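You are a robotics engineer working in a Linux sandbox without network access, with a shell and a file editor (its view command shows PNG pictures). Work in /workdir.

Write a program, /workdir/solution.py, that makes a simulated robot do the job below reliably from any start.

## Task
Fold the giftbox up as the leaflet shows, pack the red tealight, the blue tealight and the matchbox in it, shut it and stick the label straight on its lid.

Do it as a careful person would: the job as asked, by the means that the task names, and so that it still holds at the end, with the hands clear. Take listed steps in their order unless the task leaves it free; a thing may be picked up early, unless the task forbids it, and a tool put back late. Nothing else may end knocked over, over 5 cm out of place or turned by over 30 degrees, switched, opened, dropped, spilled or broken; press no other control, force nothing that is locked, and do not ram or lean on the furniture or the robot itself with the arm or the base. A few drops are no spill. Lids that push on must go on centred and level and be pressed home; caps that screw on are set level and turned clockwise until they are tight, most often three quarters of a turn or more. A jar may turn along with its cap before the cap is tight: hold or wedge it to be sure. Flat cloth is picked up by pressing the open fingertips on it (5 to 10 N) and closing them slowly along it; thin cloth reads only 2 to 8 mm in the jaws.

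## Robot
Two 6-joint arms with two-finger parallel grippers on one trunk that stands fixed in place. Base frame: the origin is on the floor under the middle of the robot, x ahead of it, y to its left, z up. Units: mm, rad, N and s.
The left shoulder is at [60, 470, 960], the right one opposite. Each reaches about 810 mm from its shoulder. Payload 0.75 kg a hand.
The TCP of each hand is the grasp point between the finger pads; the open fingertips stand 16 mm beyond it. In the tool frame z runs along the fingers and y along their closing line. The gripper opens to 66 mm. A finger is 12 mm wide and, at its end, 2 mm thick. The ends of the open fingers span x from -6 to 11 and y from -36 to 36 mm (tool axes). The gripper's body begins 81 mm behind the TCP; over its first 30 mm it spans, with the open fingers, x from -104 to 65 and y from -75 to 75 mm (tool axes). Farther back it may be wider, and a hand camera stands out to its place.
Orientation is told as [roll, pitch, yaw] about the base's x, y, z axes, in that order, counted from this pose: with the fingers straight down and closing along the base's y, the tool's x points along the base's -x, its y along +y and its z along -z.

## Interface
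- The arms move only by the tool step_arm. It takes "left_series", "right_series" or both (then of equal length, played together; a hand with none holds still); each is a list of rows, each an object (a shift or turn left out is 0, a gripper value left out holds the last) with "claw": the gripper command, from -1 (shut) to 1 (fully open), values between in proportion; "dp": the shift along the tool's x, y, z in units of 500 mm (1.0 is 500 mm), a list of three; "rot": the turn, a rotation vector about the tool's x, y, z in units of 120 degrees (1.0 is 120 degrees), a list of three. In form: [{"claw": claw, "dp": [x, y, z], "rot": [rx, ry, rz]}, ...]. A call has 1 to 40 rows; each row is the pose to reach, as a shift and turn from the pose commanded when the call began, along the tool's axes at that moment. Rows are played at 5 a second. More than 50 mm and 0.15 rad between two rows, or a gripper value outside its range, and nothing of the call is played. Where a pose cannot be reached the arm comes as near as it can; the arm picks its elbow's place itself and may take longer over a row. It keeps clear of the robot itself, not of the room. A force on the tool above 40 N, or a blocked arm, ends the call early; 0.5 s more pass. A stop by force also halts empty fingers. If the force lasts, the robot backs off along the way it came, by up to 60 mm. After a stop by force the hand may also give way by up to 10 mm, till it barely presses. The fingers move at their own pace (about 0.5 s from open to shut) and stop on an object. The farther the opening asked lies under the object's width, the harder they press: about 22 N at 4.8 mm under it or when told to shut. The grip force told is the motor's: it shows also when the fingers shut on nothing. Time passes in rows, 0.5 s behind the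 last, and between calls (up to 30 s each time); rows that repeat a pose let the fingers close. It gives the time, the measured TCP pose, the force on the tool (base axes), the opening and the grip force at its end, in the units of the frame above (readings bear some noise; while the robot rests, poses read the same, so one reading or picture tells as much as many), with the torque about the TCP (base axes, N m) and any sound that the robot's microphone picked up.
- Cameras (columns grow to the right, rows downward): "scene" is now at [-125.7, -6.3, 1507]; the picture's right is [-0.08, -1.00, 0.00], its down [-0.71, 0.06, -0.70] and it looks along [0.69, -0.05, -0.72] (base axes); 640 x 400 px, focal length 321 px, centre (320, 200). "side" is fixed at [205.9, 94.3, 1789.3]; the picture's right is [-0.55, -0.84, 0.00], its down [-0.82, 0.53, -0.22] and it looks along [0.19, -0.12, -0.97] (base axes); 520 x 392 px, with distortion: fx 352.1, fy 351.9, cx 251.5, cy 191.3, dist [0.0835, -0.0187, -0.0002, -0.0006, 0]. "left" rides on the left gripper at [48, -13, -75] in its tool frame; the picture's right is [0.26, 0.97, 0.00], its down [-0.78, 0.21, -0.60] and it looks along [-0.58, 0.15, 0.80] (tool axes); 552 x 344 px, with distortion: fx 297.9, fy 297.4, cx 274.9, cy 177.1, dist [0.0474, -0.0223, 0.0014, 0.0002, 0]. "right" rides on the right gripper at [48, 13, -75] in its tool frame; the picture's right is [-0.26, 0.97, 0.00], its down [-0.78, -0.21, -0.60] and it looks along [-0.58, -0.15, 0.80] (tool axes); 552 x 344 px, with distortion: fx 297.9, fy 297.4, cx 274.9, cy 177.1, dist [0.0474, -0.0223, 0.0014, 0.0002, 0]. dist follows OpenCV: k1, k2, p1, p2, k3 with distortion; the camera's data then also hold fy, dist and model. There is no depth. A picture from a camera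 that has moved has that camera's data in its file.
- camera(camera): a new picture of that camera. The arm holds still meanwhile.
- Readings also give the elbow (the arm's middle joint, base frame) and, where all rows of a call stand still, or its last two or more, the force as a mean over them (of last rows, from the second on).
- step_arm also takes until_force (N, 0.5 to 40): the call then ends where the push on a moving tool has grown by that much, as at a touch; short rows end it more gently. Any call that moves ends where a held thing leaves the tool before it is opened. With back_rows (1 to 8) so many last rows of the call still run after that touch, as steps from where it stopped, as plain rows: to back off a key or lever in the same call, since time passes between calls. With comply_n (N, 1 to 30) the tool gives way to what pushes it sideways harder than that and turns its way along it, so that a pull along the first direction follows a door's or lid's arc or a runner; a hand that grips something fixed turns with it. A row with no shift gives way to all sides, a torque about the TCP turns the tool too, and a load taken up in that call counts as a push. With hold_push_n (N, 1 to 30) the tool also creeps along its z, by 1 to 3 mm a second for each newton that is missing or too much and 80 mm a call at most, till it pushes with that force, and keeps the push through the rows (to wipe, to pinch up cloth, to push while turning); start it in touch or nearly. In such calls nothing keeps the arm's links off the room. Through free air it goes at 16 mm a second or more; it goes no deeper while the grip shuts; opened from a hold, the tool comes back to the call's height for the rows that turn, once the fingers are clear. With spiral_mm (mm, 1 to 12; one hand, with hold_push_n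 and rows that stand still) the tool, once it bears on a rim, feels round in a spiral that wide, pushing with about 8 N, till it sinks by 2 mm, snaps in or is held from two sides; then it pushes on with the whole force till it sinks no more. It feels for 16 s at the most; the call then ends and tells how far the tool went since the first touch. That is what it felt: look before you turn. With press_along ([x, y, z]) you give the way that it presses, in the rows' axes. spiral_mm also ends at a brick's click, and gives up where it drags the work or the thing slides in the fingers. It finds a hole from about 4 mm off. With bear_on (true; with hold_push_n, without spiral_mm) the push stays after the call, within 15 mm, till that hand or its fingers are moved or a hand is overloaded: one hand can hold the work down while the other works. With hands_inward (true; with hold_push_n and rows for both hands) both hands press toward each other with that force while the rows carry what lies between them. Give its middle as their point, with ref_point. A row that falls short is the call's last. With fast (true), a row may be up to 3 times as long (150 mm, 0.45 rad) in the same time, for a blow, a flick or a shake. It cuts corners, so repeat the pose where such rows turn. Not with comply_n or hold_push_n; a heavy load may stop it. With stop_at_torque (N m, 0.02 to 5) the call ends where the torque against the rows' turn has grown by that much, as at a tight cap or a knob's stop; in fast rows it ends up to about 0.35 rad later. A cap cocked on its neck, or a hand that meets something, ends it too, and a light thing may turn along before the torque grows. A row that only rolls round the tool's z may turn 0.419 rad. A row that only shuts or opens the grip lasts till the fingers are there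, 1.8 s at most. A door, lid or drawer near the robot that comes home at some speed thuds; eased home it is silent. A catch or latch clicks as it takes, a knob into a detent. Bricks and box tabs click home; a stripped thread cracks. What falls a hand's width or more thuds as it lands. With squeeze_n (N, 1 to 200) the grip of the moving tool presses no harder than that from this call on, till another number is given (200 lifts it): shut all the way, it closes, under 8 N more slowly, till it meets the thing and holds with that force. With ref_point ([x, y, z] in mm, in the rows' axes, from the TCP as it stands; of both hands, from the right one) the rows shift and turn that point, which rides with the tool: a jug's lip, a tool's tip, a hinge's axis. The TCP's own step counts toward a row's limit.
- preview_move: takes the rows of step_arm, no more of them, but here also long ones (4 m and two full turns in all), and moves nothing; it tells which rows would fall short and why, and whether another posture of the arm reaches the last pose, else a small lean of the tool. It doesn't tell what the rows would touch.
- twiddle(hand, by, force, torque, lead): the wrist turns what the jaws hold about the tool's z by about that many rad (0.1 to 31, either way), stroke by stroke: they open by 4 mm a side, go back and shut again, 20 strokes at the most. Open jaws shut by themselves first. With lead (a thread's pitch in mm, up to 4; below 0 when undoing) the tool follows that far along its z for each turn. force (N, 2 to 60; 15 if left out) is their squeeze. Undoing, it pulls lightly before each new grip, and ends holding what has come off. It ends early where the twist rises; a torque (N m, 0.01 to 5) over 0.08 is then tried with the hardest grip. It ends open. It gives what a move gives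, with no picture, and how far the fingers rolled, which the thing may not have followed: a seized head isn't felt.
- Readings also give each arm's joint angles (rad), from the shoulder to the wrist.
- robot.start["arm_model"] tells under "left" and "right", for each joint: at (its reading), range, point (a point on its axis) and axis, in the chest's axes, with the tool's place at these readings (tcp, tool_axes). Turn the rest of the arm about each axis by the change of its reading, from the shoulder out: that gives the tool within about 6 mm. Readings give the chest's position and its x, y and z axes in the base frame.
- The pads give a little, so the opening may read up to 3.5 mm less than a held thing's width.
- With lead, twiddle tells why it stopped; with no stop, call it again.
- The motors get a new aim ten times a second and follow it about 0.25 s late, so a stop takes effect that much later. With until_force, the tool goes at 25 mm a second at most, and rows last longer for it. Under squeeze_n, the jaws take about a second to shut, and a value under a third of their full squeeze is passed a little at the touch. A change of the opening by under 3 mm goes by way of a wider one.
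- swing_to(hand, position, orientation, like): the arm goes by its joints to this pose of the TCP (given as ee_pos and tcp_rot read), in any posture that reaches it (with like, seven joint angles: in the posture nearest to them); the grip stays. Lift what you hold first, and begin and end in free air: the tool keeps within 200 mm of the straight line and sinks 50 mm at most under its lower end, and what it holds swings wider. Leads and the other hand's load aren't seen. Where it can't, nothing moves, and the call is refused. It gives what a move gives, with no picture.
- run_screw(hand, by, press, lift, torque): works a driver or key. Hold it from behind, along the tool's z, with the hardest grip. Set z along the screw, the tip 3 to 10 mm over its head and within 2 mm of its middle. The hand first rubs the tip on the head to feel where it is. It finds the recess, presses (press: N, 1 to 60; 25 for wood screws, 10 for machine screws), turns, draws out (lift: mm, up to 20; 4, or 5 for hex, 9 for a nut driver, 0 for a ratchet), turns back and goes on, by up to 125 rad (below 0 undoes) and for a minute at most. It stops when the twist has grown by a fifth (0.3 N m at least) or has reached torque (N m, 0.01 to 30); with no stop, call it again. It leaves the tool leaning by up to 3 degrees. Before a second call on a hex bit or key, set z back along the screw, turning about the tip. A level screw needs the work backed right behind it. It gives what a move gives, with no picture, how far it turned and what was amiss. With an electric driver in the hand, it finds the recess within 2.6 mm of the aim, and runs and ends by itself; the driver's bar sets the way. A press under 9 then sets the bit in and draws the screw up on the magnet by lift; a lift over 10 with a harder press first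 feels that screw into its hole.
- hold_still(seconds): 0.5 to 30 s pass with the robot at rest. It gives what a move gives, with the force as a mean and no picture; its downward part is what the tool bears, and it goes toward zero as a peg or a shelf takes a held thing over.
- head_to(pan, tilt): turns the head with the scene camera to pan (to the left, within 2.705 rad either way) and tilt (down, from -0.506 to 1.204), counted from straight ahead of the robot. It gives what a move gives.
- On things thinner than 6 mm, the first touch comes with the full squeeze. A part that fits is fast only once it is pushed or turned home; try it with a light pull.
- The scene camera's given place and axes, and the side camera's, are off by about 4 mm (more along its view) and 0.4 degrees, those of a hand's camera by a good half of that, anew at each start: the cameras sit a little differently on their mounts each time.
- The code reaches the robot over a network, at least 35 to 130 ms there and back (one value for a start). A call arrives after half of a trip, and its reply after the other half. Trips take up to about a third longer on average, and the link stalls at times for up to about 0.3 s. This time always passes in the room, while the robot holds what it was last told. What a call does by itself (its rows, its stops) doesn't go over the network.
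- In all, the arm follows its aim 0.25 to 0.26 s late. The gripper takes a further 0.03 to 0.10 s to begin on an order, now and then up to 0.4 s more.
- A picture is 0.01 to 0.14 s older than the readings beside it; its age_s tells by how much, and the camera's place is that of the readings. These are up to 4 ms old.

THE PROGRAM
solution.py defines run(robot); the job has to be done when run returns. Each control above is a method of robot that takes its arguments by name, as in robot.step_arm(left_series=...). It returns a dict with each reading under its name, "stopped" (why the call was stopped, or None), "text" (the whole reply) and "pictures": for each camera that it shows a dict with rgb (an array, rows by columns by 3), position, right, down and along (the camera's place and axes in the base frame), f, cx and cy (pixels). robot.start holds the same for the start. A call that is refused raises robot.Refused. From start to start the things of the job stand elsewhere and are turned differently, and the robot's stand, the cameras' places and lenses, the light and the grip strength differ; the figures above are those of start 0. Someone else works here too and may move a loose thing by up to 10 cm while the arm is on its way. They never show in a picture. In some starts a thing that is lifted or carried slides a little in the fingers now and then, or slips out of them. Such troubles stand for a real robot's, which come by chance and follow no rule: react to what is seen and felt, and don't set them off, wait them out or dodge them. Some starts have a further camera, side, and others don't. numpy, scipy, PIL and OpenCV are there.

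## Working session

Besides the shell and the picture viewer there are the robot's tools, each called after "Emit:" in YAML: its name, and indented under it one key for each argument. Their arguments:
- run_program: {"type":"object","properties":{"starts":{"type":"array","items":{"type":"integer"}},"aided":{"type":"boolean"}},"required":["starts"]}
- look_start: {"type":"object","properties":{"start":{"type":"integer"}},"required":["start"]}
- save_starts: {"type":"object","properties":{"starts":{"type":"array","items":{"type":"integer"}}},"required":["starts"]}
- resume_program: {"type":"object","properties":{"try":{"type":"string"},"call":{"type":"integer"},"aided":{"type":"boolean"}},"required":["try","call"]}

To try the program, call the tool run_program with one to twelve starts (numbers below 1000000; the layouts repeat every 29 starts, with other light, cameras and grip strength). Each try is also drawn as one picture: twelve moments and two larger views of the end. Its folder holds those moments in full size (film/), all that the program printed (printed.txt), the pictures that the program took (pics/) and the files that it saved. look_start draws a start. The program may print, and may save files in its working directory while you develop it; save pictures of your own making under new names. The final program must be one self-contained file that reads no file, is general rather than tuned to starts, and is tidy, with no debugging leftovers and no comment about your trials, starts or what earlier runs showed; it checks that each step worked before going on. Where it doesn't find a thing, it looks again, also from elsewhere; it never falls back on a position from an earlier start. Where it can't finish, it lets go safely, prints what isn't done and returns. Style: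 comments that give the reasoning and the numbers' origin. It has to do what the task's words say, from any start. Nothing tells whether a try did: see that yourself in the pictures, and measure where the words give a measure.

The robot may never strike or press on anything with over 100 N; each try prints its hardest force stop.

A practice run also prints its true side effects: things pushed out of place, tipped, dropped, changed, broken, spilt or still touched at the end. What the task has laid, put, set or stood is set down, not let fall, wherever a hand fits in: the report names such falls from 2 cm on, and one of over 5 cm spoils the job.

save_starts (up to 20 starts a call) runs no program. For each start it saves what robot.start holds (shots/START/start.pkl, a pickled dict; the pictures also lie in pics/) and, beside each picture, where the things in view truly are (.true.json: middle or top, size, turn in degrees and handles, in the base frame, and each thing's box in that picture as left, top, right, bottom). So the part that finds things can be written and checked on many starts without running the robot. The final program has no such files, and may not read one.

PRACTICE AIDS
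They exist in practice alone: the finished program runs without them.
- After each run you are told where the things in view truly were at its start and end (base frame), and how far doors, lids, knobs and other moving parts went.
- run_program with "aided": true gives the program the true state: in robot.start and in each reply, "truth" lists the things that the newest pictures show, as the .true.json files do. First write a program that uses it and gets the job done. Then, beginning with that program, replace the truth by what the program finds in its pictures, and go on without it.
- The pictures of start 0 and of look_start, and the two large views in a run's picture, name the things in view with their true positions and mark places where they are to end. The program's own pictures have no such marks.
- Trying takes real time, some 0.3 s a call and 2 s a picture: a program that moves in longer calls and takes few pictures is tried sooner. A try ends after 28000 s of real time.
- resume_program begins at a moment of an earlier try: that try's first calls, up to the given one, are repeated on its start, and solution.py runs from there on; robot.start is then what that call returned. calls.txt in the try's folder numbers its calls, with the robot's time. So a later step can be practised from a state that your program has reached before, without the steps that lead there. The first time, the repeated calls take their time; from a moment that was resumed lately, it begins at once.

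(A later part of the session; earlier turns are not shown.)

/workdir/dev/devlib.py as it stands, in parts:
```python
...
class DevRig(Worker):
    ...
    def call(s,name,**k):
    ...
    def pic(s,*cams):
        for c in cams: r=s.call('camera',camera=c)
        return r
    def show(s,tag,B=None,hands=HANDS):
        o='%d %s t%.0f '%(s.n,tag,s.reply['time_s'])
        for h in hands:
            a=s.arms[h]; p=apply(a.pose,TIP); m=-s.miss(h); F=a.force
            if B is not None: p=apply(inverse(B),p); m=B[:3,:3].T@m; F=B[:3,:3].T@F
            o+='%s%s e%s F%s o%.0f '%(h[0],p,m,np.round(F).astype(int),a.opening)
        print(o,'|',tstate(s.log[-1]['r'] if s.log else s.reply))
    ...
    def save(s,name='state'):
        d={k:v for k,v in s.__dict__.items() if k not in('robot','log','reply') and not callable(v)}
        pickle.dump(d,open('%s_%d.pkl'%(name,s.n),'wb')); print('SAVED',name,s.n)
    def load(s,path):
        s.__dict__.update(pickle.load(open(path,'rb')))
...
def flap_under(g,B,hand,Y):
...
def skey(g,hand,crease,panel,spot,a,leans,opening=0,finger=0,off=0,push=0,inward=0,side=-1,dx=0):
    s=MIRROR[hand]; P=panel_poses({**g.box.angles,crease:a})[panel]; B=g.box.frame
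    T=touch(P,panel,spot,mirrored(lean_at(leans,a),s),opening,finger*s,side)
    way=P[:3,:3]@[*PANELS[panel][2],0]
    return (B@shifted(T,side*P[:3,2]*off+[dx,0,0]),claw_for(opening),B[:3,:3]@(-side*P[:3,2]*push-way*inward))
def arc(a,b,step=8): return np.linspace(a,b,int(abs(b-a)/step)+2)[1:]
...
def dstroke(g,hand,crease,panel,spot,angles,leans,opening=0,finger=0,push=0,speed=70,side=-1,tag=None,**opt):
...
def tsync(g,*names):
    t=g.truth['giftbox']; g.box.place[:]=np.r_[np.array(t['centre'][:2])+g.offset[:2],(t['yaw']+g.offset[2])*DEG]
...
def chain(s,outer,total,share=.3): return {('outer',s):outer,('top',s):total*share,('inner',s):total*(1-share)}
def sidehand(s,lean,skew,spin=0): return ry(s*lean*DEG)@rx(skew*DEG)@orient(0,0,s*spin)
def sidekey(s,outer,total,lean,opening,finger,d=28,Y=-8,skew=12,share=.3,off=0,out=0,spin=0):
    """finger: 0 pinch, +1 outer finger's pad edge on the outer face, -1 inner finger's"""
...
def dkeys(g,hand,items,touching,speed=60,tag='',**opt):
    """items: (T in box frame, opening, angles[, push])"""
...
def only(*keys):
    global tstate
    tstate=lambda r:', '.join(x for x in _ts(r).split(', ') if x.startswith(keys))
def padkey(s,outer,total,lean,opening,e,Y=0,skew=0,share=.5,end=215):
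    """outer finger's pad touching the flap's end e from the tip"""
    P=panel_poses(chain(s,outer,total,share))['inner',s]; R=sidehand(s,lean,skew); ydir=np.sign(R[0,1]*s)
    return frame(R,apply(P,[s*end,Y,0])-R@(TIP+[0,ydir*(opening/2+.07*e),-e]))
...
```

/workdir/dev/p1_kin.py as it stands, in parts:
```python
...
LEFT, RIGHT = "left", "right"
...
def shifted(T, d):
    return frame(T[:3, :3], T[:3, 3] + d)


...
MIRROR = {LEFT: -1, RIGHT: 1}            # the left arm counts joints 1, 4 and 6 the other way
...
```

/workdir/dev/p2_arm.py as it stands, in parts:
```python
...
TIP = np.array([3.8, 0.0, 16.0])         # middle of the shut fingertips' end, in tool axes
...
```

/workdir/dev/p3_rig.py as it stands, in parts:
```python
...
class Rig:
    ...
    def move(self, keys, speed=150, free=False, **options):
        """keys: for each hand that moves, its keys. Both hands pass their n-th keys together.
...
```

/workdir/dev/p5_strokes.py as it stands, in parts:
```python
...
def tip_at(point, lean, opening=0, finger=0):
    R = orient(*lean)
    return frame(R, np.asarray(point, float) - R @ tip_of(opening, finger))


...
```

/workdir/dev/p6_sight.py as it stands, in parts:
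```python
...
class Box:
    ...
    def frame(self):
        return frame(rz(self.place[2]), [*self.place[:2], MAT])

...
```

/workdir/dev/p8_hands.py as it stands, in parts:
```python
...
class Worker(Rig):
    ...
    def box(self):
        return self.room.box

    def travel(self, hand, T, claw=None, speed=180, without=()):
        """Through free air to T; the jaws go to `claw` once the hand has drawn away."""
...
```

```bash
cd /workdir/dev; for f in e21 e24 e28 e29 e31 e32; do echo "## $f"; cat $f.py; done; cat mk.sh; echo; cat plan.py lib.py
```

```text
## e21
def run(robot):
    g=DevRig(robot); true_things(g)
    for h in HANDS: g.rest(h)
    g.call('head_to',pan=0,tilt=0.88); v=g.view('scene'); g.room.box=find_blank(v); true_things(g); print(g.box.place[:2],g.box.place[2]/DEG,g.truth['giftbox']['centre'])
    for h in HANDS:
        print(h,g.calibrate(h),g.arms[h].error[:6]/DEG,g.arms[h].error[6:9]); g.rest(h)
    g.save(); B=g.box.frame
    F=lambda x,y,z:B[:3,:3]@np.array([x,y,z],float)
    dpin(g,(20,0),(25,0,0))
    g.travel(LEFT,B@tip_at((-190,0,60),(-12,0,0)),1)
    P=flap_under(g,B,LEFT,0)
    g.move({LEFT:[(P(205,2,30,o),o/33-1) for o in(56,46,36,28,22,18,18)]+[(P(205+(181-205)*t,2+24*t,30,18*(1-t)),18*(1-t)/33-1) for t in np.linspace(0,1,7)]},speed=60); g.show('pinch',B,[LEFT])
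    g.move({LEFT:[B@grip(0,0,d=26),B@grip(0,0,d=26,al=85)]},speed=40); g.show('steep',B,[LEFT]); g.save()
    G=grip(15,15,al=85); regrip(g,B@grip(0,0,d=26,al=85),B@G)
    g.box['top',-1]=10; g.box['inner',-1]=75
    unpin(g); dpin(g,(20,-75),(10,0,150),24)
    for a in(15,26,34,42,50):
        g.move({LEFT:[B@roll(a,-46,G,2)]},speed=60); g.show('roll %d'%a,B,[LEFT])
    g.pic('scene')
    g.move({LEFT:[B@roll(35,-46,G),B@roll(22,-46,G)]},speed=80); g.show('down',B,[LEFT])
    unpin(g)
    g.move({LEFT:[B@roll(10,-46,G),B@roll(0,-46,G)]},speed=80); g.show('flat',B,[LEFT]); g.box['front']=22
    dpin(g,(50,25),(20,0,120))
    T=g.arms[LEFT].goal
    g.move({LEFT:[(T,1),T,T,shifted(T,F(-10,0,0)),shifted(T,F(-10,0,50))]},speed=80); g.show('let go',B,[LEFT]); g.pic('scene','left','right')
    g.save()
## e24
def run(robot):
    g=DevRig(robot); g.load('/workdir/runs/027_start13/state_57.pkl'); B=g.box.frame; g.offset=np.r_[g.box.place[:2]-[386.4,-19],g.box.place[2]/DEG+90]
    F=lambda x,y,z:B[:3,:3]@np.array([x,y,z],float)
    G=grip(15,15,al=85); regrip(g,B@grip(0,0,d=26,al=85),B@G)
    g.box['top',-1]=10; g.box['inner',-1]=75
    unpin(g); g.box.place[1]+=60; B=g.box.frame
    g.move({LEFT:[B@G]},speed=50); g.show('dragged',B,[LEFT]); g.pic('scene')
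    dpin(g,(50,-75),(5,-10,0),24)
    g.move({LEFT:[B@roll(a,-46,G,2) for a in arc(0,52)]},speed=80); g.call('hold_still',seconds=8); g.show('roll',B,[LEFT])
    g.move({LEFT:[B@roll(a,-46,G) for a in arc(52,28)]},speed=80); g.show('down',B,[LEFT])
    unpin(g)
    g.move({LEFT:[B@roll(a,-46,G) for a in arc(28,0)]},speed=80); g.show('flat',B,[LEFT]); g.box['front']=26
    dpin(g,(85,78),(37,10,10),26)
    G1=grip(-42,-15,al=85); regrip(g,B@G,B@G1); G=G1
    g.move({LEFT:[B@roll(-a,46,G,2) for a in arc(0,62)]},speed=80); g.show('roll',B); g.pic('scene'); g.call('hold_still',seconds=15); g.show('roll',B,[LEFT])
    g.move({LEFT:[B@roll(-a,46,G) for a in arc(62,36)]},speed=80); g.show('down',B,[LEFT])
    T=g.arms[RIGHT].goal; g.move({RIGHT:[T,shifted(T,F(8,0,15)),shifted(T,F(90,0,90))]},speed=90)
    g.move({LEFT:[B@roll(-a,46,G) for a in arc(36,0)]},speed=80); g.show('flat',B,[LEFT]); g.box['back']=34
    dpin(g,(42,18),(20,0,-40),26)
    T=g.arms[LEFT].goal
    g.move({LEFT:[(T,1),T,T,shifted(T,F(-10,0,0)),shifted(T,F(-10,0,50))]},speed=80); g.show('let go',B,[LEFT]); g.box['top',-1]=2; g.box['inner',-1]=45; g.pic('scene')
    g.save(); tsync(g); B=g.box.frame
    leans={22:(13,-22,93),50:(17,-15,93),75:(20,-12,92),100:(20,-10,92),142:(20,-10,92)}
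    S=('front','front',(-35,-84)); T=skey(g,LEFT,*S,24,leans,34,1)[0]
    g.travel(LEFT,shifted(T,F(0,-6,25)),claw_for(34)); g.move({LEFT:[shifted(T,F(0,-6,0))]},free=True); g.settle([LEFT])
    g.move({LEFT:[T]},speed=30)
    dstroke(g,LEFT,*S,arc(24,145),leans,34,1,2.3); g.call('hold_still',seconds=25); g.show('held',B,[LEFT])
    dstroke(g,LEFT,*S,arc(145,72),leans,34,1,0,90)
    g.move({LEFT:[shifted(g.arms[LEFT].goal,F(0,0,40))]},speed=80); g.show('up',B,[LEFT]); g.box['front']=85; g.pic('scene','left')
    g.save(); tsync(g); B=g.box.frame
    leans={16:(55,-6,89),30:(58,-5,86),60:(55,10,64),90:(32,18,66),120:(17,10,63),143:(12,7,64)}
    S=('back','tuck',(-92,195))
    g.travel(LEFT,skey(g,LEFT,*S,30,leans,off=10,dx=-70)[0],-1); g.move({LEFT:[skey(g,LEFT,*S,30,leans,off=10)]},free=True); g.settle([LEFT])
    dstroke(g,LEFT,*S,arc(30,52),leans); dstroke(g,LEFT,*S,arc(52,42),leans)
    unpin(g); dpin(g,(190,0),(20,0,60),28); g.save()
    a=42
    for b in(60,90,120,145): dstroke(g,LEFT,*S,arc(a,b),leans,speed=100); a=b
    g.pic('scene'); g.call('hold_still',seconds=25); g.show('held',B,[LEFT])
    dstroke(g,LEFT,*S,arc(a,72),leans,speed=100); g.pic('scene'); g.save()
## e28
def run(robot):
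    g=DevRig(robot); g.load('/workdir/runs/037_start13/state_165.pkl'); tsync(g); B=g.box.frame
    F=lambda x,y,z:B[:3,:3]@np.array([x,y,z],float)
    only('box','Lin','Lout','Lwall','Lfear','Lbear','f ','b ')
    s=-1; hand=LEFT; side=[(n,s) for n in('outer','top','inner')]
    K=lambda outer,total,lean,o,f,**k:(sidekey(s,outer,total,lean,o,f,**k),o,chain(s,outer,total,k.get('share',.3)))
    g.travel(hand,B@K(0,42,30,30,1,out=30,share=.05,skew=0,Y=0,off=4)[0],claw_for(30)); g.settle([hand])
    dkeys(g,hand,[K(0,42,28,30,1,share=.05,skew=0,Y=0,off=4,d=26),K(0,60,28,30,1,share=.05,skew=0,Y=0,d=26)]+[K(0,62,28,o,1,share=.05,skew=0,Y=0,d=26) for o in(22,14,8,3.5,3.5)],side,tag='cage')
    for o,l,k in((20,18,5),(40,7,14),(60,-3,22),(75,-9,26),(90,-14,29)):
        dkeys(g,hand,[K(o,98-l-o,l,3.5,1,share=.15,skew=k,Y=0,d=26)],side,tag='raise %d'%o)
    g.pic('scene'); g.call('hold_still',seconds=8)
    dkeys(g,hand,[K(o,98-l-o,l,3.5,1,share=.1,skew=k,Y=0,d=26) for o,l,k in((75,-3,24),(60,8,18))],side,tag='back')
    dkeys(g,hand,[K(55,25,14,20,0,share=.1,skew=14,Y=0,d=26),K(55,25,14,20,0,share=.1,skew=14,Y=0,d=26,out=35)],side,tag='off'); g.save()
    T=K(55,25,20,38,-1,share=.1,skew=10,Y=0,off=12)[0]
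    g.move({hand:[(B@shifted(T,[0,0,35]),claw_for(38)),B@T]},free=True); g.settle([hand])
    for o,t,l,k in((55,25,20,10),(70,38,12,18),(85,55,5,26),(91,85,0,28)):
        dkeys(g,hand,[K(o,t,l,38,-1,share=.1,skew=k,Y=0)],side,tag='push %d'%t)
    g.save()
    def C(t,extra=1.5):
        share=np.interp(t,[85,140,180],[.1,.15,.5]); x=s*apply(panel_poses(chain(s,90,t,share))['inner',s],[s*196,0,0])[0]
        return K(90,t,0,max(117+extra-x,0),-1,share=share,skew=np.interp(t,[85,110,140,180],[28,30,33,35]),Y=np.interp(t,[110,180],[0,-6]))
    for rng in((95,105,115),(125,135),(143,150),(157,165),(172,180)):
        dkeys(g,hand,[C(t) for t in rng],side,speed=30,tag='down %d'%rng[-1])
    T=g.arms[hand].goal
    g.move({hand:[(shifted(T,F(s*3,0,0)),-1)]*4}); g.show('squeeze',B,[hand]); g.pic('scene',hand); g.save()
    g.move({hand:[(T,claw_for(30))]*4}); g.show('open',B,[hand])
    g.move({hand:[shifted(T,F(0,-10,60))]}); g.show('up',B,[hand]); g.pic('scene',hand); g.save()
## e29
def run(robot):
    g=DevRig(robot); g.load('/workdir/runs/038_start13/state_178.pkl'); tsync(g); B=g.box.frame
    F=lambda x,y,z:B[:3,:3]@np.array([x,y,z],float)
    only('box','Lin','Lout','Lwall','Lfear','Lbear','f ','b ')
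    s=-1; hand=LEFT; side=[(n,s) for n in('outer','top','inner','front ear','back ear')]
    K=lambda outer,total,lean,o,f,**k:(sidekey(s,outer,total,lean,o,f,**k),o,chain(s,outer,total,k.get('share',.3)))
    g.box['outer',s]=48; g.box['inner',s]=34
    T=K(48,34,18,38,-1,share=.1,skew=10,Y=0,off=14,spin=165)[0]
    g.travel(hand,B@shifted(T,[0,0,25]),claw_for(38)); g.move({hand:[B@T]},free=True); g.settle([hand])
    dkeys(g,hand,[K(o,t,l,38,-1,share=.1,skew=k,Y=0,spin=sp) for o,t,l,k,sp in((52,36,18,10,165),(70,42,12,14,170),(85,55,5,18,180),(90,85,0,22,180))],side,tag='push')
    g.save()
    def C(t,o,d=28):
        share=np.interp(t,[85,145,180],[.1,.1,.5])
        return K(90,t,0,o,-1,share=share,skew=22,Y=0,spin=180,d=d)
    dkeys(g,hand,[C(100,34),C(115,31),C(130,26),C(145,20)],side,speed=30,tag='down')
    g.save()
    for t,o,d in((155,15,29),(165,10,31),(175,6,34),(180,5,38),(180,5,41)):
        dkeys(g,hand,[C(t,o,d)],side,speed=15,tag='down %d %d'%(t,d))
    T=g.arms[hand].goal
    g.move({hand:[(T,-1)]*4}); g.show('squeeze',B,[hand]); g.pic('scene',hand); g.save()
    g.move({hand:[(T,claw_for(20))]*4}); g.show('open',B,[hand])
    g.move({hand:[shifted(T,F(0,-25,70))]}); g.show('up',B,[hand]); g.pic('scene',hand); g.save()
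## e31
def run(robot):
    g=DevRig(robot); g.load('/workdir/runs/035_start13/state_158.pkl'); tsync(g); B=g.box.frame
    F=lambda x,y,z:B[:3,:3]@np.array([x,y,z],float)
    g.box['back']=76; g.box['front']=78; g.box['inner',-1]=40; g.box['front ear',-1]=93; g.box['back ear',-1]=88
    only('box','Rin','Rout','Rwall','Rfear','Rbear','f ','b ')
    s=1; hand=RIGHT; side=[(n,s) for n in('outer','top','inner','front ear','back ear')]
    unpin(g); g.rest(RIGHT); dpin(g,(-80,8),(0,-20,180),24,LEFT); g.save()
    dear(g,hand,'back ear',67,{0:(38,15,1),35:(40,-8,2),70:(17,-11,2),105:(5,-21,-19),142:(7,-31,-29)})
    dear(g,hand,'front ear',-67,{0:(3,-17,134),50:(10,-12,142),100:(22,-4,149),142:(19,3,153)}); g.save()
    g.travel(hand,B@tip_at((190,0,70),(12,0,0)),1)
    flap_under(g,B,hand,0); g.save()
    K=lambda outer,total,lean,o,f,**k:(sidekey(s,outer,total,lean,o,f,**k),o,chain(s,outer,total,k.get('share',.3)))
    for a,t,e,o in((7,6,8,56),(13,11,8,46),(20,14,11,38),(30,14,15,30),(42,14,20,30)):
        dkeys(g,hand,[(padkey(s,a,t,30,o,e),o,chain(s,a,t,.5))],side,speed=40,tag='lift %d'%a)
    for a,t,l,k,sh in((58,12,24,8,.5),(75,12,16,18,.5),(90,15,10,25,.5),(92,35,10,27,.7),(92,60,10,27,.85),(92,92,12,27,.9)):
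        dkeys(g,hand,[K(a,t,l,30,1,share=sh,skew=k,Y=0,d=27)],side,speed=50,tag='push %d %d'%(a,t))
    g.pic('scene'); g.save()
## e32
def run(robot):
    g=DevRig(robot); g.load('/workdir/runs/041_start13/state_204.pkl'); tsync(g); B=g.box.frame
    F=lambda x,y,z:B[:3,:3]@np.array([x,y,z],float)
    only('box','Rin','Rout','Rwall','Rfear','Rbear','f ','b ')
    s=1; hand=RIGHT; side=[(n,s) for n in('outer','top','inner','front ear','back ear')]
    K=lambda outer,total,lean,o,f,**k:(sidekey(s,outer,total,lean,o,f,**k),o,chain(s,outer,total,k.get('share',.3)))
    dkeys(g,hand,[K(a,t,l,30,1,share=.9,skew=k,Y=0,d=24) for a,t,l,k in((90,70,10,27),(75,50,14,20),(55,32,24,10))],side,tag='back')
    g.move({hand:[shifted(g.arms[hand].goal,F(s*12,0,45))]}); g.show('off',B,[hand]); async_(g)
    a0,t0=g.box['outer',s],g.box['top',s]+g.box['inner',s]
    T=K(a0,t0,18,38,-1,share=.95,skew=10,Y=0,off=14,spin=165)[0]
    g.travel(hand,B@shifted(T,[0,0,25]),claw_for(38)); g.move({hand:[B@T]},free=True); g.settle([hand]); g.save()
    dkeys(g,hand,[K(o,t,l,38,-1,share=.9,skew=k,Y=0,spin=sp) for o,t,l,k,sp in((a0+3,t0+3,18,10,165),(76,52,11,14,172),(88,70,4,18,180),(90,90,0,22,180))],side,tag='push')
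    def C(t,extra=2,d=28):
        share=min(.9,90/t); x=s*apply(panel_poses(chain(s,90,t,share))['inner',s],[s*(168+d),0,0])[0]
        return K(90,t,0,117+extra-x,-1,share=share,skew=22,Y=0,spin=180,d=d)
    for ts in((100,),(110,),(120,130),(140,150),(160,),(170,),(180,)):
        dkeys(g,hand,[C(t) for t in ts],side,speed=25,tag='down %d'%ts[-1])
    T=shifted(g.arms[hand].goal,F(-s,0,0))
    g.move({hand:[(T,-1)]*4}); g.show('squeeze',B,[hand]); g.pic(hand); g.save()
    g.move({hand:[(T,claw_for(20))]*4}); g.show('open',B,[hand])
    g.move({hand:[shifted(T,F(0,-25,70))]}); g.show('up',B,[hand]); g.pic('scene',hand); g.save()
#!/bin/bash
cd /workdir/dev; (echo "import os; os.environ[\"OMP_NUM_THREADS\"]=os.environ[\"OPENBLAS_NUM_THREADS\"]=\"1\""; cat p[0-9]*_*.py devlib.py $1) > ../solution.py; python3 -m py_compile ../solution.py

# offline orientation search at the working poses, right hand / right side only (mirror for left)
from lib import *
WP=[frame(AHEAD,(x,y,MAT)) for x,y in((385,-75),(385,90))]
ARM={h:Arm(h) for h in HANDS}
def env(fx=300,px=-205): return np.vstack([shell((-330,330),(px-30,px+10),(25,85),20),shell((fx,fx+120),(-70,165),(0,76),14)]).astype(np.float32)
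ENV=env()
def armcost(h,T): return sum(strain(ARM[h],W@T) for W in WP)
def cloud(angles,skip=()): 
    P=panel_poses(angles); return {n:apply(P[n],PANEL_POINTS[n]).astype(np.float32) for n in P if n not in skip}
def gaps(h,T,o,C,name=None,finger=0,extra=None):
    out={}; R=T[:3,:3].astype(np.float32); t=T[:3,3].astype(np.float32)
    for n,p in list(C.items())+[('env',ENV)]+([('other',extra)] if extra is not None else []):
        p=(p-t)@R; p=p[(np.abs(p-[-20,0,-100])<[115,100,140]).all(1)]
        if not len(p): continue
        d=body_distance(h,p).min()
        if n!=name: d=min(d,finger_distance(p,o).min()+(2 if n not in('env','other') else -4))
        elif finger: d=min(d,FINGER.distance(p*[1,-finger,1]-[0,o/2,0]).min()+2)
        out[n]=d-1
    c=apply(T,np.vstack([b.corners for b in BODY[h]])); out['mat']=(c[:,2]-np.where(abs(c[:,0])>250,15,0)).min()-4
    return out
def pen(g,m=9): return sum(max(0,m-d)**2/10 for d in g.values())
def fmt(g,m=7): return ' '.join('%s:%.0f'%(n if isinstance(n,str) else n[0]+'LR'[n[1]>0],d) for n,d in g.items() if d<m)
def pins(h,tips,states,on='floor',extra=None,top=3,o=0,spins=range(-60,240,30)):
    CS=[cloud(a) if isinstance(a,dict) and not any(isinstance(v,np.ndarray) for v in a.values()) else a for a in states]
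    C={n:np.vstack([c[n] for c in CS]) for n in CS[0]}; s=MIRROR[h]
    for tip in tips:
        best=[]
        for x in [(a,b,k) for a in range(-10,51,10) for b in range(-40,41,10) if np.hypot(a,b)<=52 for k in spins]:
            T=tip_at((*tip,4)[:3],mirrored(x,s)); a=armcost(h,T)
            if a>.6: continue
            g=gaps(h,T,o,C,on,0,extra); best.append((pen(g,14)+5*a+(np.hypot(*x[:2])/35)**2,x,fmt(g,13)))
        best.sort(key=lambda b:b[0]); print(tip,[('%.1f'%c,x,g) for c,x,g in best[:top]])
def stroke(h,name,spot,states,modes=((0,0),),extra=None,w=3,side=-1,step=15,spins=range(-75,241,30),more=None,m=9):
    s=MIRROR[h]; S=[(a,panel_poses(a)[name],cloud(a),spot[i] if isinstance(spot,list) else spot) for i,a in enumerate(states)]
    X=np.array([(a,b,k) for a in range(-60,61,step) for b in range(-60,61,step) if np.hypot(a,b)<=62 for k in spins],float)
    def cost(x,st,o,f):
        T=touch(st[1],name,st[3],mirrored(x,s),o,f*s,side); a=armcost(h,T)
        if a>3: return 500+a,T,{},a,0
        g=gaps(h,T,o,st[2],name,f*s,extra); t=side*(apply(inverse(st[1]),apply(T,tip_of(o,f*s)))[2]-1)-1
        return pen(g,m)+6*a+max(0,t-TT)*TW+(np.hypot(*x[:2])/50)**2+(more(x,T,st) if more else 0),T,g,a,t
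    Q=Rotation.from_matrix([orient(*x) for x in X]).as_quat(); D=2*np.arccos(np.clip(abs(Q@Q.T),0,1)); D=np.maximum(D,abs(X[:,2]-X[:,2:])*DEG*.8)
    for o,f in modes:
        C=[np.array([cost(x,st,o,f)[0] for x in X]) for st in S]; J=C[0]; back=[]
        for c in C[1:]: M=J[:,None]+w*D**2; back.append(M.argmin(0)); J=M.min(0)+c
        k=[J.argmin()]
        for b in back[::-1]: k.append(b[k[-1]])
        xs=X[k[::-1]].copy(); rng=np.random.default_rng(0)
        loc=lambda i,x:cost(x,S[i],o,f)[0]+w*sum(np.sum(turn_of(orient(*x).T@orient(*xs[j]))**2) for j in(i-1,i+1) if 0<=j<len(xs))
        for it in range(5):
            for i in range(len(xs)):
                b=loc(i,xs[i])
                for _ in range(15):
                    x=xs[i]+rng.normal(size=3)*7/(1+it*.6); c=loc(i,x)
                    if c<b: b=c; xs[i]=x
        print('mode',o,f,'J %.1f'%J.min())
        for x,st in zip(xs,S):
            c,T,g,a,t=cost(x,st,o,f); print('  ',st[0].get(name),tuple(np.round(x).astype(int).tolist()),'c%.1f arm%.1f t%.0f'%(c,a,t),fmt(g))
def other(h,T,o=0): return apply(T,hand_shell(h,o)).astype(np.float32)
TT,TW=0,1.
def merged(states):
    CS=[cloud(a) for a in states]; return {n:np.unique(np.vstack([c[n] for c in CS]).round(0),axis=0).astype(np.float32) for n in CS[0]}
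def gaps2(h,T,o,C,touching=(),finger=0,extra=None,env=None):
    """(body gaps, finger gaps)"""
    out={}; R=T[:3,:3].astype(np.float32); t=T[:3,3].astype(np.float32)
    for n,p in list(C.items())+[('env',ENV if env is None else env)]+([('other',extra)] if extra is not None else []):
        p=(p-t)@R; p=p[(np.abs(p-[-20,0,-100])<[115,100,140]).all(1)]
        if not len(p): continue
        hi=p[p[:,2]<-50]
        d=body_distance(h,hi).min() if len(hi) else 40
        if n not in touching:
            f=FINGER.distance(np.c_[p[:,0],abs(p[:,1])-o/2,p[:,2]].astype(np.float32)); d=min(d,(f+np.interp(p[:,2],[-60,0],[2,8])*(n not in('env','other'))).min())
        elif finger: d=min(d,FINGER.distance(p*[1,-finger,1]-[0,o/2,0]).min()+7)
        out[n]=d-1
    c=apply(T,np.vstack([b.corners for b in BODY[h]])); out['mat']=(c[:,2]-np.where(abs(c[:,0])>250,22,0)).min()
    return out
def optimise(h,stations,knots,init=None,extra=None,m=15,w=3,iters=6,env=None,spins=range(-75,241,30),seed=0,lean=50,quiet=False):
    """stations: list of (a, pose(lean)->T, opening, finger, cloud, touching, more)"""
    s=MIRROR[h]; A=np.array([st[0] for st in stations]); knots=np.array(knots,float); rng=np.random.default_rng(seed)
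    def cost(x,st,full=False):
        T=st[1](mirrored(x,s)); a=armcost(h,T)
        if a>3 and not full: return 200+10*a
        g=gaps2(h,T,st[2],st[4],st[5],st[3]*s,extra,env); c=pen(g,m)+6*a+(np.hypot(*x[:2])/lean)**2+(st[6](x,T) if len(st)>6 and st[6] else 0)
        return (c,g,a) if full else c
    if init is None:
        X=np.array([(a,b,k) for a in range(-45,61,15) for b in range(-45,46,15) if np.hypot(a,b)<=62 for k in spins],float)
        Q=Rotation.from_matrix([orient(*x) for x in X]).as_quat(); D=2*np.arccos(np.clip(abs(Q@Q.T),0,1)); D=np.maximum(D,abs(X[:,2]-X[:,2:])*DEG*.8)
        C=[np.array([cost(x,stations[abs(A-k).argmin()]) for x in X]) for k in knots]; J=C[0]; back=[]
        for c in C[1:]: M=J[:,None]+3*w*D**2; back.append(M.argmin(0)); J=M.min(0)+c
        k=[J.argmin()]
        for b in back[::-1]: k.append(b[k[-1]])
        xs=X[k[::-1]].copy()
    else: xs=np.array([lean_at(init,k) for k in knots])
    at=lambda xs,a:np.array([np.interp(a,knots,c) for c in xs.T])
    def part(xs,i):
        lo,hi=knots[max(i-1,0)],knots[min(i+1,len(knots)-1)]
        return sum(cost(at(xs,st[0]),st) for st in stations if (lo<st[0] or i==0) and (st[0]<hi or i==len(knots)-1))*len(knots)/len(A)+w*sum(np.sum(turn_of(orient(*xs[j]).T@orient(*xs[j+1]))**2) for j in range(len(xs)-1))
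    for it in range(iters):
        for i in range(len(xs)):
            b=part(xs,i)
            for _ in range(14):
                y=xs.copy(); y[i]+=rng.normal(size=3)*[1,1,1.8]*6/(1+it*.5); c=part(y,i)
                if c<b: b=c; xs=y
    xs=xs.round(); R=[cost(at(xs,st[0]),st,True) for st in stations]; table={int(k):tuple(int(v) for v in x) for k,x in zip(knots,xs)}
    worst={}
    for st,(c,g,a) in zip(stations,R):
        for n,d in g.items():
            if d<worst.get(n,(m-2,))[0]: worst[n]=(d,st[0])
    print('cost %.1f arm %.1f'%(np.mean([r[0] for r in R]),max(r[2] for r in R)),table,' '.join('%s:%.0f@%.0f'%(n if isinstance(n,str) else n[0]+'LR'[n[1]>0],*v) for n,v in worst.items()))
    return table
def stroke_stations(h,crease,panel,spot,angles,base,vary=({},),o=0,f=0,side=-1,tw=.3,tt=6):
    out=[]; s=MIRROR[h]
    for a in angles:
        st={**base,crease:a}; P=panel_poses(st)[panel]
        def more(x,T,P=P): return tw*max(0,side*(apply(inverse(P),apply(T,tip_of(o,f*s)))[2]-1)-1-tt)
        out.append((a,lambda x,P=P:touch(P,panel,spot,x,o,f*s,side),o,f,merged([{**st,**(v(a) if callable(v) else v)} for v in vary]),(panel,),more))
    return out
import glob,os
for _f in sorted(glob.glob('/workdir/dev/p[0-9]*_*.py'))+['/workdir/dev/devlib.py']: exec(compile(open(_f).read(),_f,'exec'))
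def draw(scenes,out='/workdir/pics/a.png',views=((0,0),(90,0),(0,90)),S=1.0,size=(380,300),centre=(0,30,90)):
    """scenes: list of (angles,[(hand,T,opening)],extra convex list). views: (azimuth,elevation)"""
    cols=[]
    for sc in scenes:
        angles,hands=sc[:2]; extra=sc[2] if len(sc)>2 else []
        row=[]
        for az,el in views:
            V=rx((el-90)*DEG)@rz(-az*DEG)   # x right, y up, z toward viewer
            im=np.full((size[1],size[0],3),255,np.uint8); polys=[]
            for n,T in panel_poses(angles).items():
                P=apply(T,np.c_[np.array(PANELS[n][3],float),np.ones(len(PANELS[n][3]))]); polys.append((P,(200,170,255),False))
            for h,T,o in hands:
                f=FINGER.corners+[0,o/2,0]
                for c in [f,f*[1,-1,1]]+[b.corners for b in BODY[h]]: polys.append((apply(T,c),(150,150,150) if h==LEFT else (200,140,90),True))
            for c in extra: polys.append((c,(120,200,120),True))
            for P,col,hull in sorted(polys,key=lambda p:(p[0].mean(0)@V[2])):
                q=((P-centre)@V.T)[:,:2]*[S,-S]+np.array(size)/2; q=np.round(q*8).astype(np.int32)
                if hull: q=cv2.convexHull(q)
                ov=im.copy(); cv2.fillPoly(ov,[q],col,shift=3); im=cv2.addWeighted(ov,.55,im,.45,0); cv2.polylines(im,[q],True,(40,40,40),1,cv2.LINE_AA,3)
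            cv2.rectangle(im,(0,0),(size[0]-1,size[1]-1),(0,0,0)); row.append(im)
        cols.append(np.hstack(row))
    cv2.imwrite(out,np.vstack(cols))
def loadview(path,latest=None):
    d=pickle.load(open(path,'rb')); 
    if d['cam'] in HANDS:
        arm=d['arms'][d['cam']]
        if latest is not None: arm.error=latest['arms'][d['cam']].error
        d['view']=hand_view(arm,d['pic'])
    else:
        G=camera_pose(d['pic']); e=d['head']; d['view']=View(d['pic'],lambda:G@frame(turn(e[:3]),e[3:]))
    return d
def offline(start=4,state=None):
    class Fake: pass
    f=Fake(); f.start=pickle.load(open('/workdir/shots/%d/start.pkl'%start,'rb')); g=DevRig(f)
    if state: g.load(state)
    return g
```

```bash
cd /workdir; cat runs/042*/printed.txt; tail -25 runs/041*/printed.txt; ls runs/041*/ runs/041*/pics runs/042*/pics
```

```text
205 back t438 r[130.4   5.6  77.5] e[-1.9  2.3  2.4] F[-4  4 -2] o30  | Rbear 82, Rfear 87, Rin 1.6, Rout 60, Rwall top 26, box [394  40 749] -91 t0
206 off t439 r[142.5   4.3 121.4] e[-1.8  1.   1.4] F[ 0  1 -2] o30  | Rin 1.5, Rwall top 26, b 67, box [394  40 749] -91 t0, f 70
SAVED state 209
210 push t450 r[98.   3.7 55.6] e[-4.1  0.   4.4] F[ 4 -3  4] o38  | Rbear 100, Rfear 105, Rin 14, Rout 74, Rwall top 88, box [394  40 749] -91 t0
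211 down 100 t452 r[95.8  3.9 53.1] e[-5.4  0.2  7.5] F[ 3 -3  9] o36  | Rbear 105, Rfear 111, Rin 20, Rout 76, Rwall top 83, box [394  40 749] -91 t0
212 down 110 t453 r[94.2  4.2 52.5] e[-7.5  0.5 11.6] F[ 0 -2 13] o34  | Rbear 113, Rfear 119, Rin 10, Rout 80, Rwall top 90, box [394  40 749] -91 t0
213 down 130 t455 r[90.   4.1 51.8] e[-13.9   0.4  19.5] F[-1 -4 17] o30  | Rbear 132, Rfear 139, Rin 1.9, Rout 88, Rwall top 95, box [395  40 749] -91 t0
214 down 150 t456 r[86.8  3.9 49.6] e[-20.8   0.2  23.8] F[-6 -2 19] o22  | Rbear 156, Rfear 157, Rin -0.6, Rout 97, Rwall top 98, box [395  40 749] -91 t0
215 down 160 t456 r[86.9  4.1 47.5] e[-22.9   0.4  24. ] F[-9 -1 18] o17  | Rbear 162, Rfear 163, Rin -8.7, Rout 100, Rwall top 106, box [395  40 749] -91 t0
216 down 170 t458 r[87.9  4.2 46.6] e[-24.2   0.5  24.5] F[-9  0 19] o12  | Rbear 166, Rfear 167, Rin -11, Rout 102, Rwall top 109, box [395  40 749] -91 t0
217 down 180 t459 r[115.9   4.7  20.6] e[ 1.4  0.9 -0.9] F[-2  1  2] o9  | Rbear 136, Rfear 137, Rin 9, Rout 36, Rwall top 158, box [395  40 749] -91 t0
218 squeeze t460 r[113.2   3.7  20.3] e[-0.3 -0.  -1.2] F[ 5 -3  2] o0  | Rbear 135, Rfear 136, Rin 7.5, Rout 34, Rwall top 156, box [395  40 749] -91 t0
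SAVED state 219
220 open t462 r[112.3   3.6  20.4] e[-1.2 -0.1 -1.1] F[-4  2 -2] o20  | Rbear 125, Rfear 129, Rin 7.5, Rout 24, Rwall top 157, box [395  40 749] -91 t0
221 up t463 r[113.4 -21.7  92.2] e[-0.1 -0.4  0.7] F[-6  3 -2] o20  | Rfear 127, Rin 7.0, Rout 25, Rwall top 155, b 75, box [395  40 749] -91 t0, f 77
SAVED state 223
165 pin t349 l[-80.7   7.7   3.6] e[-0.7 -0.3 -0.4] F[ 0  1 14] o0  | b 71, box [395  39 749] -91 t0, f 76
SAVED state 165
171 ('back ear', 1) 142 t364 r[92.5 30.  27.9] e[2.5 1.  1. ] F[-1  1  2] o0  | Rbear 139, Rfear -0.8, Rwall top -0.7, box [395  39 749] -91 t0
173 ('back ear', 1) 65 t377 r[136.7  27.7  27.6] e[ 2.4  2.1 -0.1] F[-5  5 -3] o0  | Rbear 81, Rfear -0.8, Rin 0.7, Rwall top -0.7, box [395  40 749] -91 t0
180 ('front ear', 1) 142 t392 r[ 92.2 -27.5  30.2] e[ 0.9 -0.9  3.6] F[ 5 -3  1] o0  | Rbear 81, Rfear 146, Rwall top -0.7, b 73, box [395  40 749] -91 t0, f 80
182 ('front ear', 1) 65 t405 r[133.8 -26.1  27.9] e[-0.3 -1.4  0.9] F[-5  4 -3] o0  | Rbear 81, Rfear 87, Rin 0.7, Rwall top -0.7, box [395  40 749] -91 t0, f 78
SAVED state 183
190 lifted t420 r[187.3   1.2  15.1] e[-2.4  0.5  1.2] F[-3  5 -3] o66  | Rbear 81, Rfear 87, Rin 1.3, Rout 1.0, Rwall top 1.3, box [394  40 749] -91 t0, f 78
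192 under t423 r[182.8   4.5  17.9] e[3.4 3.8 0.4] F[ 7 -6  9] o66  | Rbear 81, Rfear 87, Rin 1.8, Rout 2.6, Rwall top 2.0, box [394  40 749] -91 t0, f 78
SAVED state 192
193 lift 7 t424 r[183.3  -1.3  26. ] e[-1.6 -1.3  1.4] F[-3  3 -3] o56  | Rbear 81, Rfear 87, Rin 3.5, Rout 8.2, Rwall top 4.0, box [394  40 749] -91 t0, f 78
194 lift 13 t425 r[185.1  -1.4  35.8] e[-0.4 -1.4 -0.4] F[-2  2 -4] o45  | Rbear 81, Rfear 87, Rin 5.9, Rout 13, Rwall top 6.6, box [394  40 749] -91 t0, f 78
195 lift 20 t426 r[180.9   0.3  44.6] e[-0.6  0.3 -0.5] F[ 2 -1 -4] o38  | Rbear 81, Rfear 87, Rin 8.9, Rout 18, Rwall top 10, box [394  40 749] -91 t0, f 78
196 lift 30 t427 r[173.1   0.   54.6] e[-0.7  0.   0.1] F[ 1 -1 -4] o30  | Rbear 81, Rfear 87, Rin 10, Rout 27, Rwall top 11, box [394  40 749] -91 t0
197 lift 42 t428 r[157.4  -0.1  65.5] e[ 0.3 -0.1  0. ] F[ 0  0 -4] o30  | Rbear 81, Rfear 87, Rin 8.5, Rout 41, Rwall top 9, box [394  40 749] -91 t0
198 push 58 12 t430 r[138.5   2.6  77.5] e[-1.3 -0.   0.7] F[ 2  0 -4] o30  | Rbear 80, Rfear 87, Rin 6.1, Rout 59, Rwall top 7.0, box [394  40 749] -91 t0
199 push 75 12 t431 r[117.5   3.2  81.8] e[ 0.3 -0.6 -1.8] F[ 6 -3  0] o30  | Rbear 84, Rfear 87, Rin 5.0, Rout 75, Rwall top 5.6, box [394  40 749] -91 t0
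200 push 90 15 t432 r[95.4  3.2 82.4] e[ 0.5 -0.4 -1.2] F[ 6 -2  0] o30  | Rbear 91, Rfear 91, Rin 5.9, Rout 91, Rwall top 7.4, box [394  40 749] -91 t0
201 push 92 35 t434 r[82.7  3.4 79.2] e[ 0.5 -0.1  0.2] F[ 7 -4  1] o30  | Rbear 110, Rfear 119, Rin 12, Rout 96, Rwall top 14, box [394  40 749] -91 t0
202 push 92 60 t434 r[72.2  5.3 71.4] e[-0.3  1.7  2.4] F[ 6 -1  3] o30  | Rbear 126, Rfear 134, Rin 13, Rout 102, Rwall top 27, box [394  40 749] -91 t0
203 push 92 92 t435 r[63.8  4.8 55.7] e[-4.2  1.3  3.3] F[0 0 2] o30  | Rbear 129, Rfear 136, Rin 12, Rout 103, Rwall top 66, box [394  40 749] -91 t0
SAVED state 204
runs/041_start13/:
calls.txt
film
film.png
pics
printed.txt
solution.py
state_165.pkl
state_183.pkl
state_192.pkl
state_204.pkl
view_204.pkl

runs/041_start13/pics:
194_left.json
194_left.png
244_scene.json
244_scene.png

runs/042_start13/pics:
245_scene.json
245_scene.png
261_right.json
261_right.png
264_scene.json
264_scene.png
265_right.json
265_right.png
```

```bash
cd /workdir/dev; cat >> devlib.py <<'EOF'
def jaw(s,x,z,lean,w,skew=0,finger=1,spin=0,Y=0):
    """pad edge (lowest corner) of the outer (1) or inner (-1) finger at x,z"""
    R=sidehand(s,lean,skew,spin); ydir=np.sign(R[0,1]*s)
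    return frame(R,np.array([s*x,Y,z])-R@(TIP+[-np.sign(R[2,0])*min(4.7,abs(skew)),finger*ydir*w/2,0]))
def dnudge(g,hand):
    s=MIRROR[hand]; B=g.box.frame; F=lambda x,y,z:B[:3,:3]@np.array([x,y,z],float)
    for S,leans,a0,up in(((('front','front',(s*100,-84))),{0:(20,-18,150)},62,F(0,-5,40)),(('back',('wing',s),(s*136,150)),{0:(35,15,0)},62,F(s*40,0,10))):
        T=skey(g,hand,*S,a0,leans)[0]
        g.travel(hand,shifted(T,up),-1); g.move({hand:[T]},free=True)
        dstroke(g,hand,*S,arc(a0,94),leans,speed=60); dstroke(g,hand,*S,arc(94,70),leans,speed=60); g.box[S[0]]=83
        g.move({hand:[shifted(g.arms[hand].goal,up)]})
def dcrease(g,hand,skew=22):
    s=MIRROR[hand]; B=g.box.frame; side=[(n,s) for n in('outer','top','inner')]
    g.travel(hand,B@tip_at((s*190,0,70),(s*12,0,0)),1)
    flap_under(g,B,hand,0)
    dkeys(g,hand,[(padkey(s,a,t,30,o,e),o,chain(s,a,t,.5)) for a,t,e,o in((7,6,8,56),(13,11,8,46),(18,18,10,38))],side,speed=40,tag='lift')
    for x,z,l,w,k,a,t in((190,22,30,32,.2,18,18),(178,4,30,29,.4,18,18),(174,2.5,15,24,.7,8,55),(172,2.5,0,20,1,1,77),(170,6,-10,18,1,1,88)):
        dkeys(g,hand,[(jaw(s,x,z,l,w,k*skew),w,chain(s,a,t,.9))],side,speed=50,tag='bend %d'%l)
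    g.call('hold_still',seconds=8); g.show('held',B,[hand])
EOF
cat > e33.py <<'EOF'
def run(robot):
    g=DevRig(robot); g.load('/workdir/runs/041_start13/state_183.pkl'); tsync(g); B=g.box.frame
    F=lambda x,y,z:B[:3,:3]@np.array([x,y,z],float)
    only('box','Rin','Rout','Rwall','Rfear','Rbear','f ','b ')
    s=1; hand=RIGHT; side=[(n,s) for n in('outer','top','inner','front ear','back ear')]
    K=lambda outer,total,lean,o,f,**k:(sidekey(s,outer,total,lean,o,f,**k),o,chain(s,outer,total,k.get('share',.3)))
    dnudge(g,hand); g.save()
    dcrease(g,hand); g.save()
    dkeys(g,hand,[K(0,72,18,o,1,share=.95,skew=14,Y=0,d=24) for o in(16,10,4,4)],side,tag='cage')
    for o,l,k in((20,12,14),(40,3,18),(60,-7,23),(74,-12,27)):
        dkeys(g,hand,[K(o,90-l-o,l,4,1,share=.95,skew=k,Y=0,d=24)],side,tag='raise %d'%o)
    g.call('hold_still',seconds=5)
    dkeys(g,hand,[K(o,90-l-o,l,4,1,share=.95,skew=k,Y=0,d=24) for o,l,k in((60,-7,23),(45,0,20))],side,tag='back')
    dkeys(g,hand,[K(45,45,0,20,0,share=.95,skew=20,Y=0,d=24,out=v) for v in(0,40)],side,tag='off'); g.pic('scene'); g.show('rest',B); g.save()
EOF
./mk.sh e33.py
```

```text
(no output)
```

Emit:
resume_program:
  try: "041_start13"
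  call: 183
  aided: true

```text
start 13: the program ran to its end; ended at 478 s after 35 calls; force stops 0; side effects: giftbox is still touched; picture: runs/043_start13/film.png
truly, at the start (base frame, mm): giftbox middle [386.0, -19.0, 749.0], turned -90.0 degrees; red tealight middle [321.0, 325.0, 759.0], turned -3.0 degrees; giftbox inside top [390.0, -19.0, 750.0], turned -90.0 degrees; blue tealight middle [585.0, 296.0, 759.0], turned 100.0 degrees; matchbox middle [468.0, 309.0, 756.0], turned -104.0 degrees; label middle [441.0, -324.0, 823.0], turned -90.0 degrees; giftbox front wall middle [317.0, -19.0, 749.0], turned to 0.0 degrees (shut 90.0, open 0.0); giftbox right front ear middle [319.0, -152.0, 749.0], turned to -0.0 degrees (shut 90.0, open 0.0); giftbox right outer wall middle [387.0, -159.0, 749.0], turned to 0.0 degrees (shut 90.0, open 0.0); giftbox left inner wall middle [386.0, 171.0, 749.0], turned to -0.0 degrees (shut 90.0, open 0.0); giftbox right wall top middle [387.0, -185.0, 749.0], turned to -0.0 degrees (shut 90.0, open 0.0); giftbox left wall top middle [386.0, 146.0, 749.0], turned to -0.0 degrees (shut 90.0, open 0.0); giftbox right inner wall middle [387.0, -210.0, 749.0], turned to -0.0 degrees (shut 90.0, open 0.0); giftbox left outer wall middle [386.0, 120.0, 749.0], turned to 0.0 degrees (shut 90.0, open 0.0); giftbox back wall middle [456.0, -19.0, 749.0], turned to -0.0 degrees (shut 90.0, open 0.0); giftbox right back ear middle [454.0, -152.0, 749.0], turned to 0.0 degrees (shut 90.0, open 0.0)
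truly, at the end (base frame, mm): giftbox middle [396.0, 41.0, 749.0], turned -90.0 degrees; red tealight middle [322.0, 325.0, 759.0], turned -3.0 degrees; giftbox inside top [400.0, 41.0, 750.0], turned -90.0 degrees; blue tealight middle [586.0, 296.0, 759.0], turned 100.0 degrees; matchbox middle [469.0, 309.0, 756.0], turned -104.0 degrees; label middle [442.0, -324.0, 823.0], turned -90.0 degrees; giftbox left front ear middle [368.0, 153.0, 772.0], turned to 93.1 degrees (shut 90.0, open 0.0); giftbox left back ear middle [426.0, 155.0, 773.0], turned to 88.1 degrees (shut 90.0, open 0.0); giftbox left outer wall middle [396.0, 180.0, 749.0], turned to 0.1 degrees (shut 90.0, open 0.0); giftbox right lid wing middle [454.0, -84.0, 841.0], turned to 1.4 degrees (shut 90.0, open 0.0); giftbox right inner wall middle [395.0, -130.0, 792.0], turned to 11.2 degrees (shut 90.0, open 0.0); giftbox left wall top middle [396.0, 206.0, 749.0], turned to 0.8 degrees (shut 90.0, open 0.0); giftbox front wall middle [348.0, 41.0, 772.0], turned to 85.3 degrees (shut 90.0, open 0.0); giftbox back wall middle [445.0, 41.0, 772.0], turned to 81.8 degrees (shut 90.0, open 0.0); giftbox right wall top middle [395.0, -120.0, 769.0], turned to 33.0 degrees (shut 90.0, open 0.0); giftbox right front ear middle [367.0, -73.0, 772.0], turned to 86.9 degrees (shut 90.0, open 0.0)
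truly, parts that move: giftbox front wall turns from 90 (shut) to 0 (open) degrees: 0 at the start, 0 to 92.3 on the way, 85.3 at the end; giftbox right front ear turns from 90 (shut) to 0 (open) degrees: -0 at the start, -0.8 to 146.4 on the way, 86.9 at the end; giftbox right outer wall turns from 90 (shut) to 0 (open) degrees: 0 at the start, -0.2 to 45.8 on the way, 29.3 at the end; giftbox left inner wall turns from 90 (shut) to 0 (open) degrees: -0 at the start, -0 to 40.1 on the way, 40.1 at the end; giftbox right wall top turns from 90 (shut) to 0 (open) degrees: -0 at the start, -0.8 to 59.8 on the way, 33 at the end; giftbox left wall top turns from 90 (shut) to 0 (open) degrees: -0 at the start, -0 to 0.9 on the way, 0.8 at the end; giftbox right inner wall turns from 90 (shut) to 0 (open) degrees: -0 at the start, -0 to 26 on the way, 11.2 at the end; giftbox left outer wall turns from 90 (shut) to 0 (open) degrees: 0 at the start, 0 to 0.1 on the way, 0.1 at the end
3  -0.4  44.2] e[ 3.6 -0.4 -1.6] F[ 2  0 -3] o38  | Rbear 81, Rfear 87, Rin 10, Rout 15, Rwall top 11, box [395  40 749] -91 t0, f 85
204 bend 30 t445 r[187.1   7.4  28.3] e[10.8  3.  -1.9] F[ 9 -2  7] o33  | Rbear 81, Rfear 87, Rin 24, Rwall top 12, box [396  41 749] -90 t0, f 85
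205 bend 30 t447 r[169.5   5.5  11.2] e[ 3.7  0.8 -0.7] F[1 2 1] o29  | Rbear 81, Rfear 87, Rin 15, Rout 7.5, Rwall top 15, box [396  41 749] -90 t0, f 85
      close {'mat': (3, 0)}
206 bend 15 t449 r[166.9   4.8   6.1] e[ 4.2  0.3 -0.7] F[ 4 -4  1] o24  | Rbear 81, Rfear 87, Rin 24, Rout 7.1, Rwall top 24, box [396  41 749] -90 t0, f 85
      close {'mat': (2, 0)}
207 bend 0 t452 r[165.8   6.    4.8] e[3.8 1.6 0.6] F[ 5 -3  4] o20  | Rbear 81, Rfear 87, Rin 26, Rwall top 48, box [396  41 749] -90 t0, f 85
      close {'mat': (2, 0)}
208 bend -10 t453 r[164.7   6.6   7.8] e[3.9 2.3 1.7] F[ 7 -3  3] o19  | Rbear 81, Rfear 87, Rin 25, Rout 1.4, Rwall top 58, box [396  41 749] -90 t0, f 85
      close {'lid': (4, 0), 'tuck': (1, 0), ('front ear', 1): (5, 0), ('wing', 1): (8, 0), 'mat': (3, 0)}
209 held t462 r[163.2   6.5   7.8] e[2.4 2.1 1.7] F[ 5 -3  2] o19  | Rbear 81, Rfear 87, Rin 25, Rout 1.4, Rwall top 60, box [396  41 749] -90 t0, f 85
SAVED state 209
210 cage t464 r[173.5   3.5  29.7] e[ 1.9 -0.4 -0. ] F[-5  5 -3] o5  | Rbear 81, Rfear 87, Rin 15, Rout 8.2, Rwall top 42, box [396  41 749] -90 t0, f 85
211 raise 20 t465 r[168.9   3.7  44.7] e[ 3.2 -0.2 -1.8] F[ 2  0 -3] o5  | Rbear 81, Rfear 87, Rin 16, Rout 14, Rwall top 47, box [396  41 749] -90 t0
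212 raise 40 t467 r[156.1   4.6  59.4] e[ 3.4  0.8 -2. ] F[ 5 -2  1] o5  | Rbear 81, Rfear 87, Rin 18, Rout 23, Rwall top 53, box [396  41 749] -90 t0
213 raise 60 t468 r[139.3   4.9  72.2] e[4.4 1.2 0.2] F[ 6 -3  1] o5  | Rbear 81, Rfear 87, Rin 18, Rout 36, Rwall top 54, box [396  41 749] -90 t0
214 raise 74 t469 r[125.    5.7  76.3] e[3.3 2.1 0.2] F[ 7 -4  1] o5  | Rbear 81, Rfear 87, Rin 19, Rout 45, Rwall top 57, box [396  41 749] -90 t0
216 back t476 r[148.9   4.8  65.6] e[0.4 1.  1. ] F[-4  3 -1] o5  | Rbear 81, Rfear 87, Rin 19, Rout 29, Rwall top 53, box [396  41 749] -90 t0
217 off t478 r[151.8   2.4 102.7] e[ 2.4 -1.4 -1.9] F[ 0  1 -3] o20  | Rfear 87, Rin 11, Rwall top 33, b 82, box [396  41 749] -90 t0, f 85
218 rest t478 l[-80.9   7.8   3.4] e[-1.9 -0.2 -0.6] F[-1  0 16] o0 r[151.8   2.4 102.7] e[ 2.4 -1.4 -1.9] F[ 0  1 -3] o20  | Rfear 87, Rin 11, Rwall top 33, b 82, box [396  41 749] -90 t0, f 85
SAVED state 218
```

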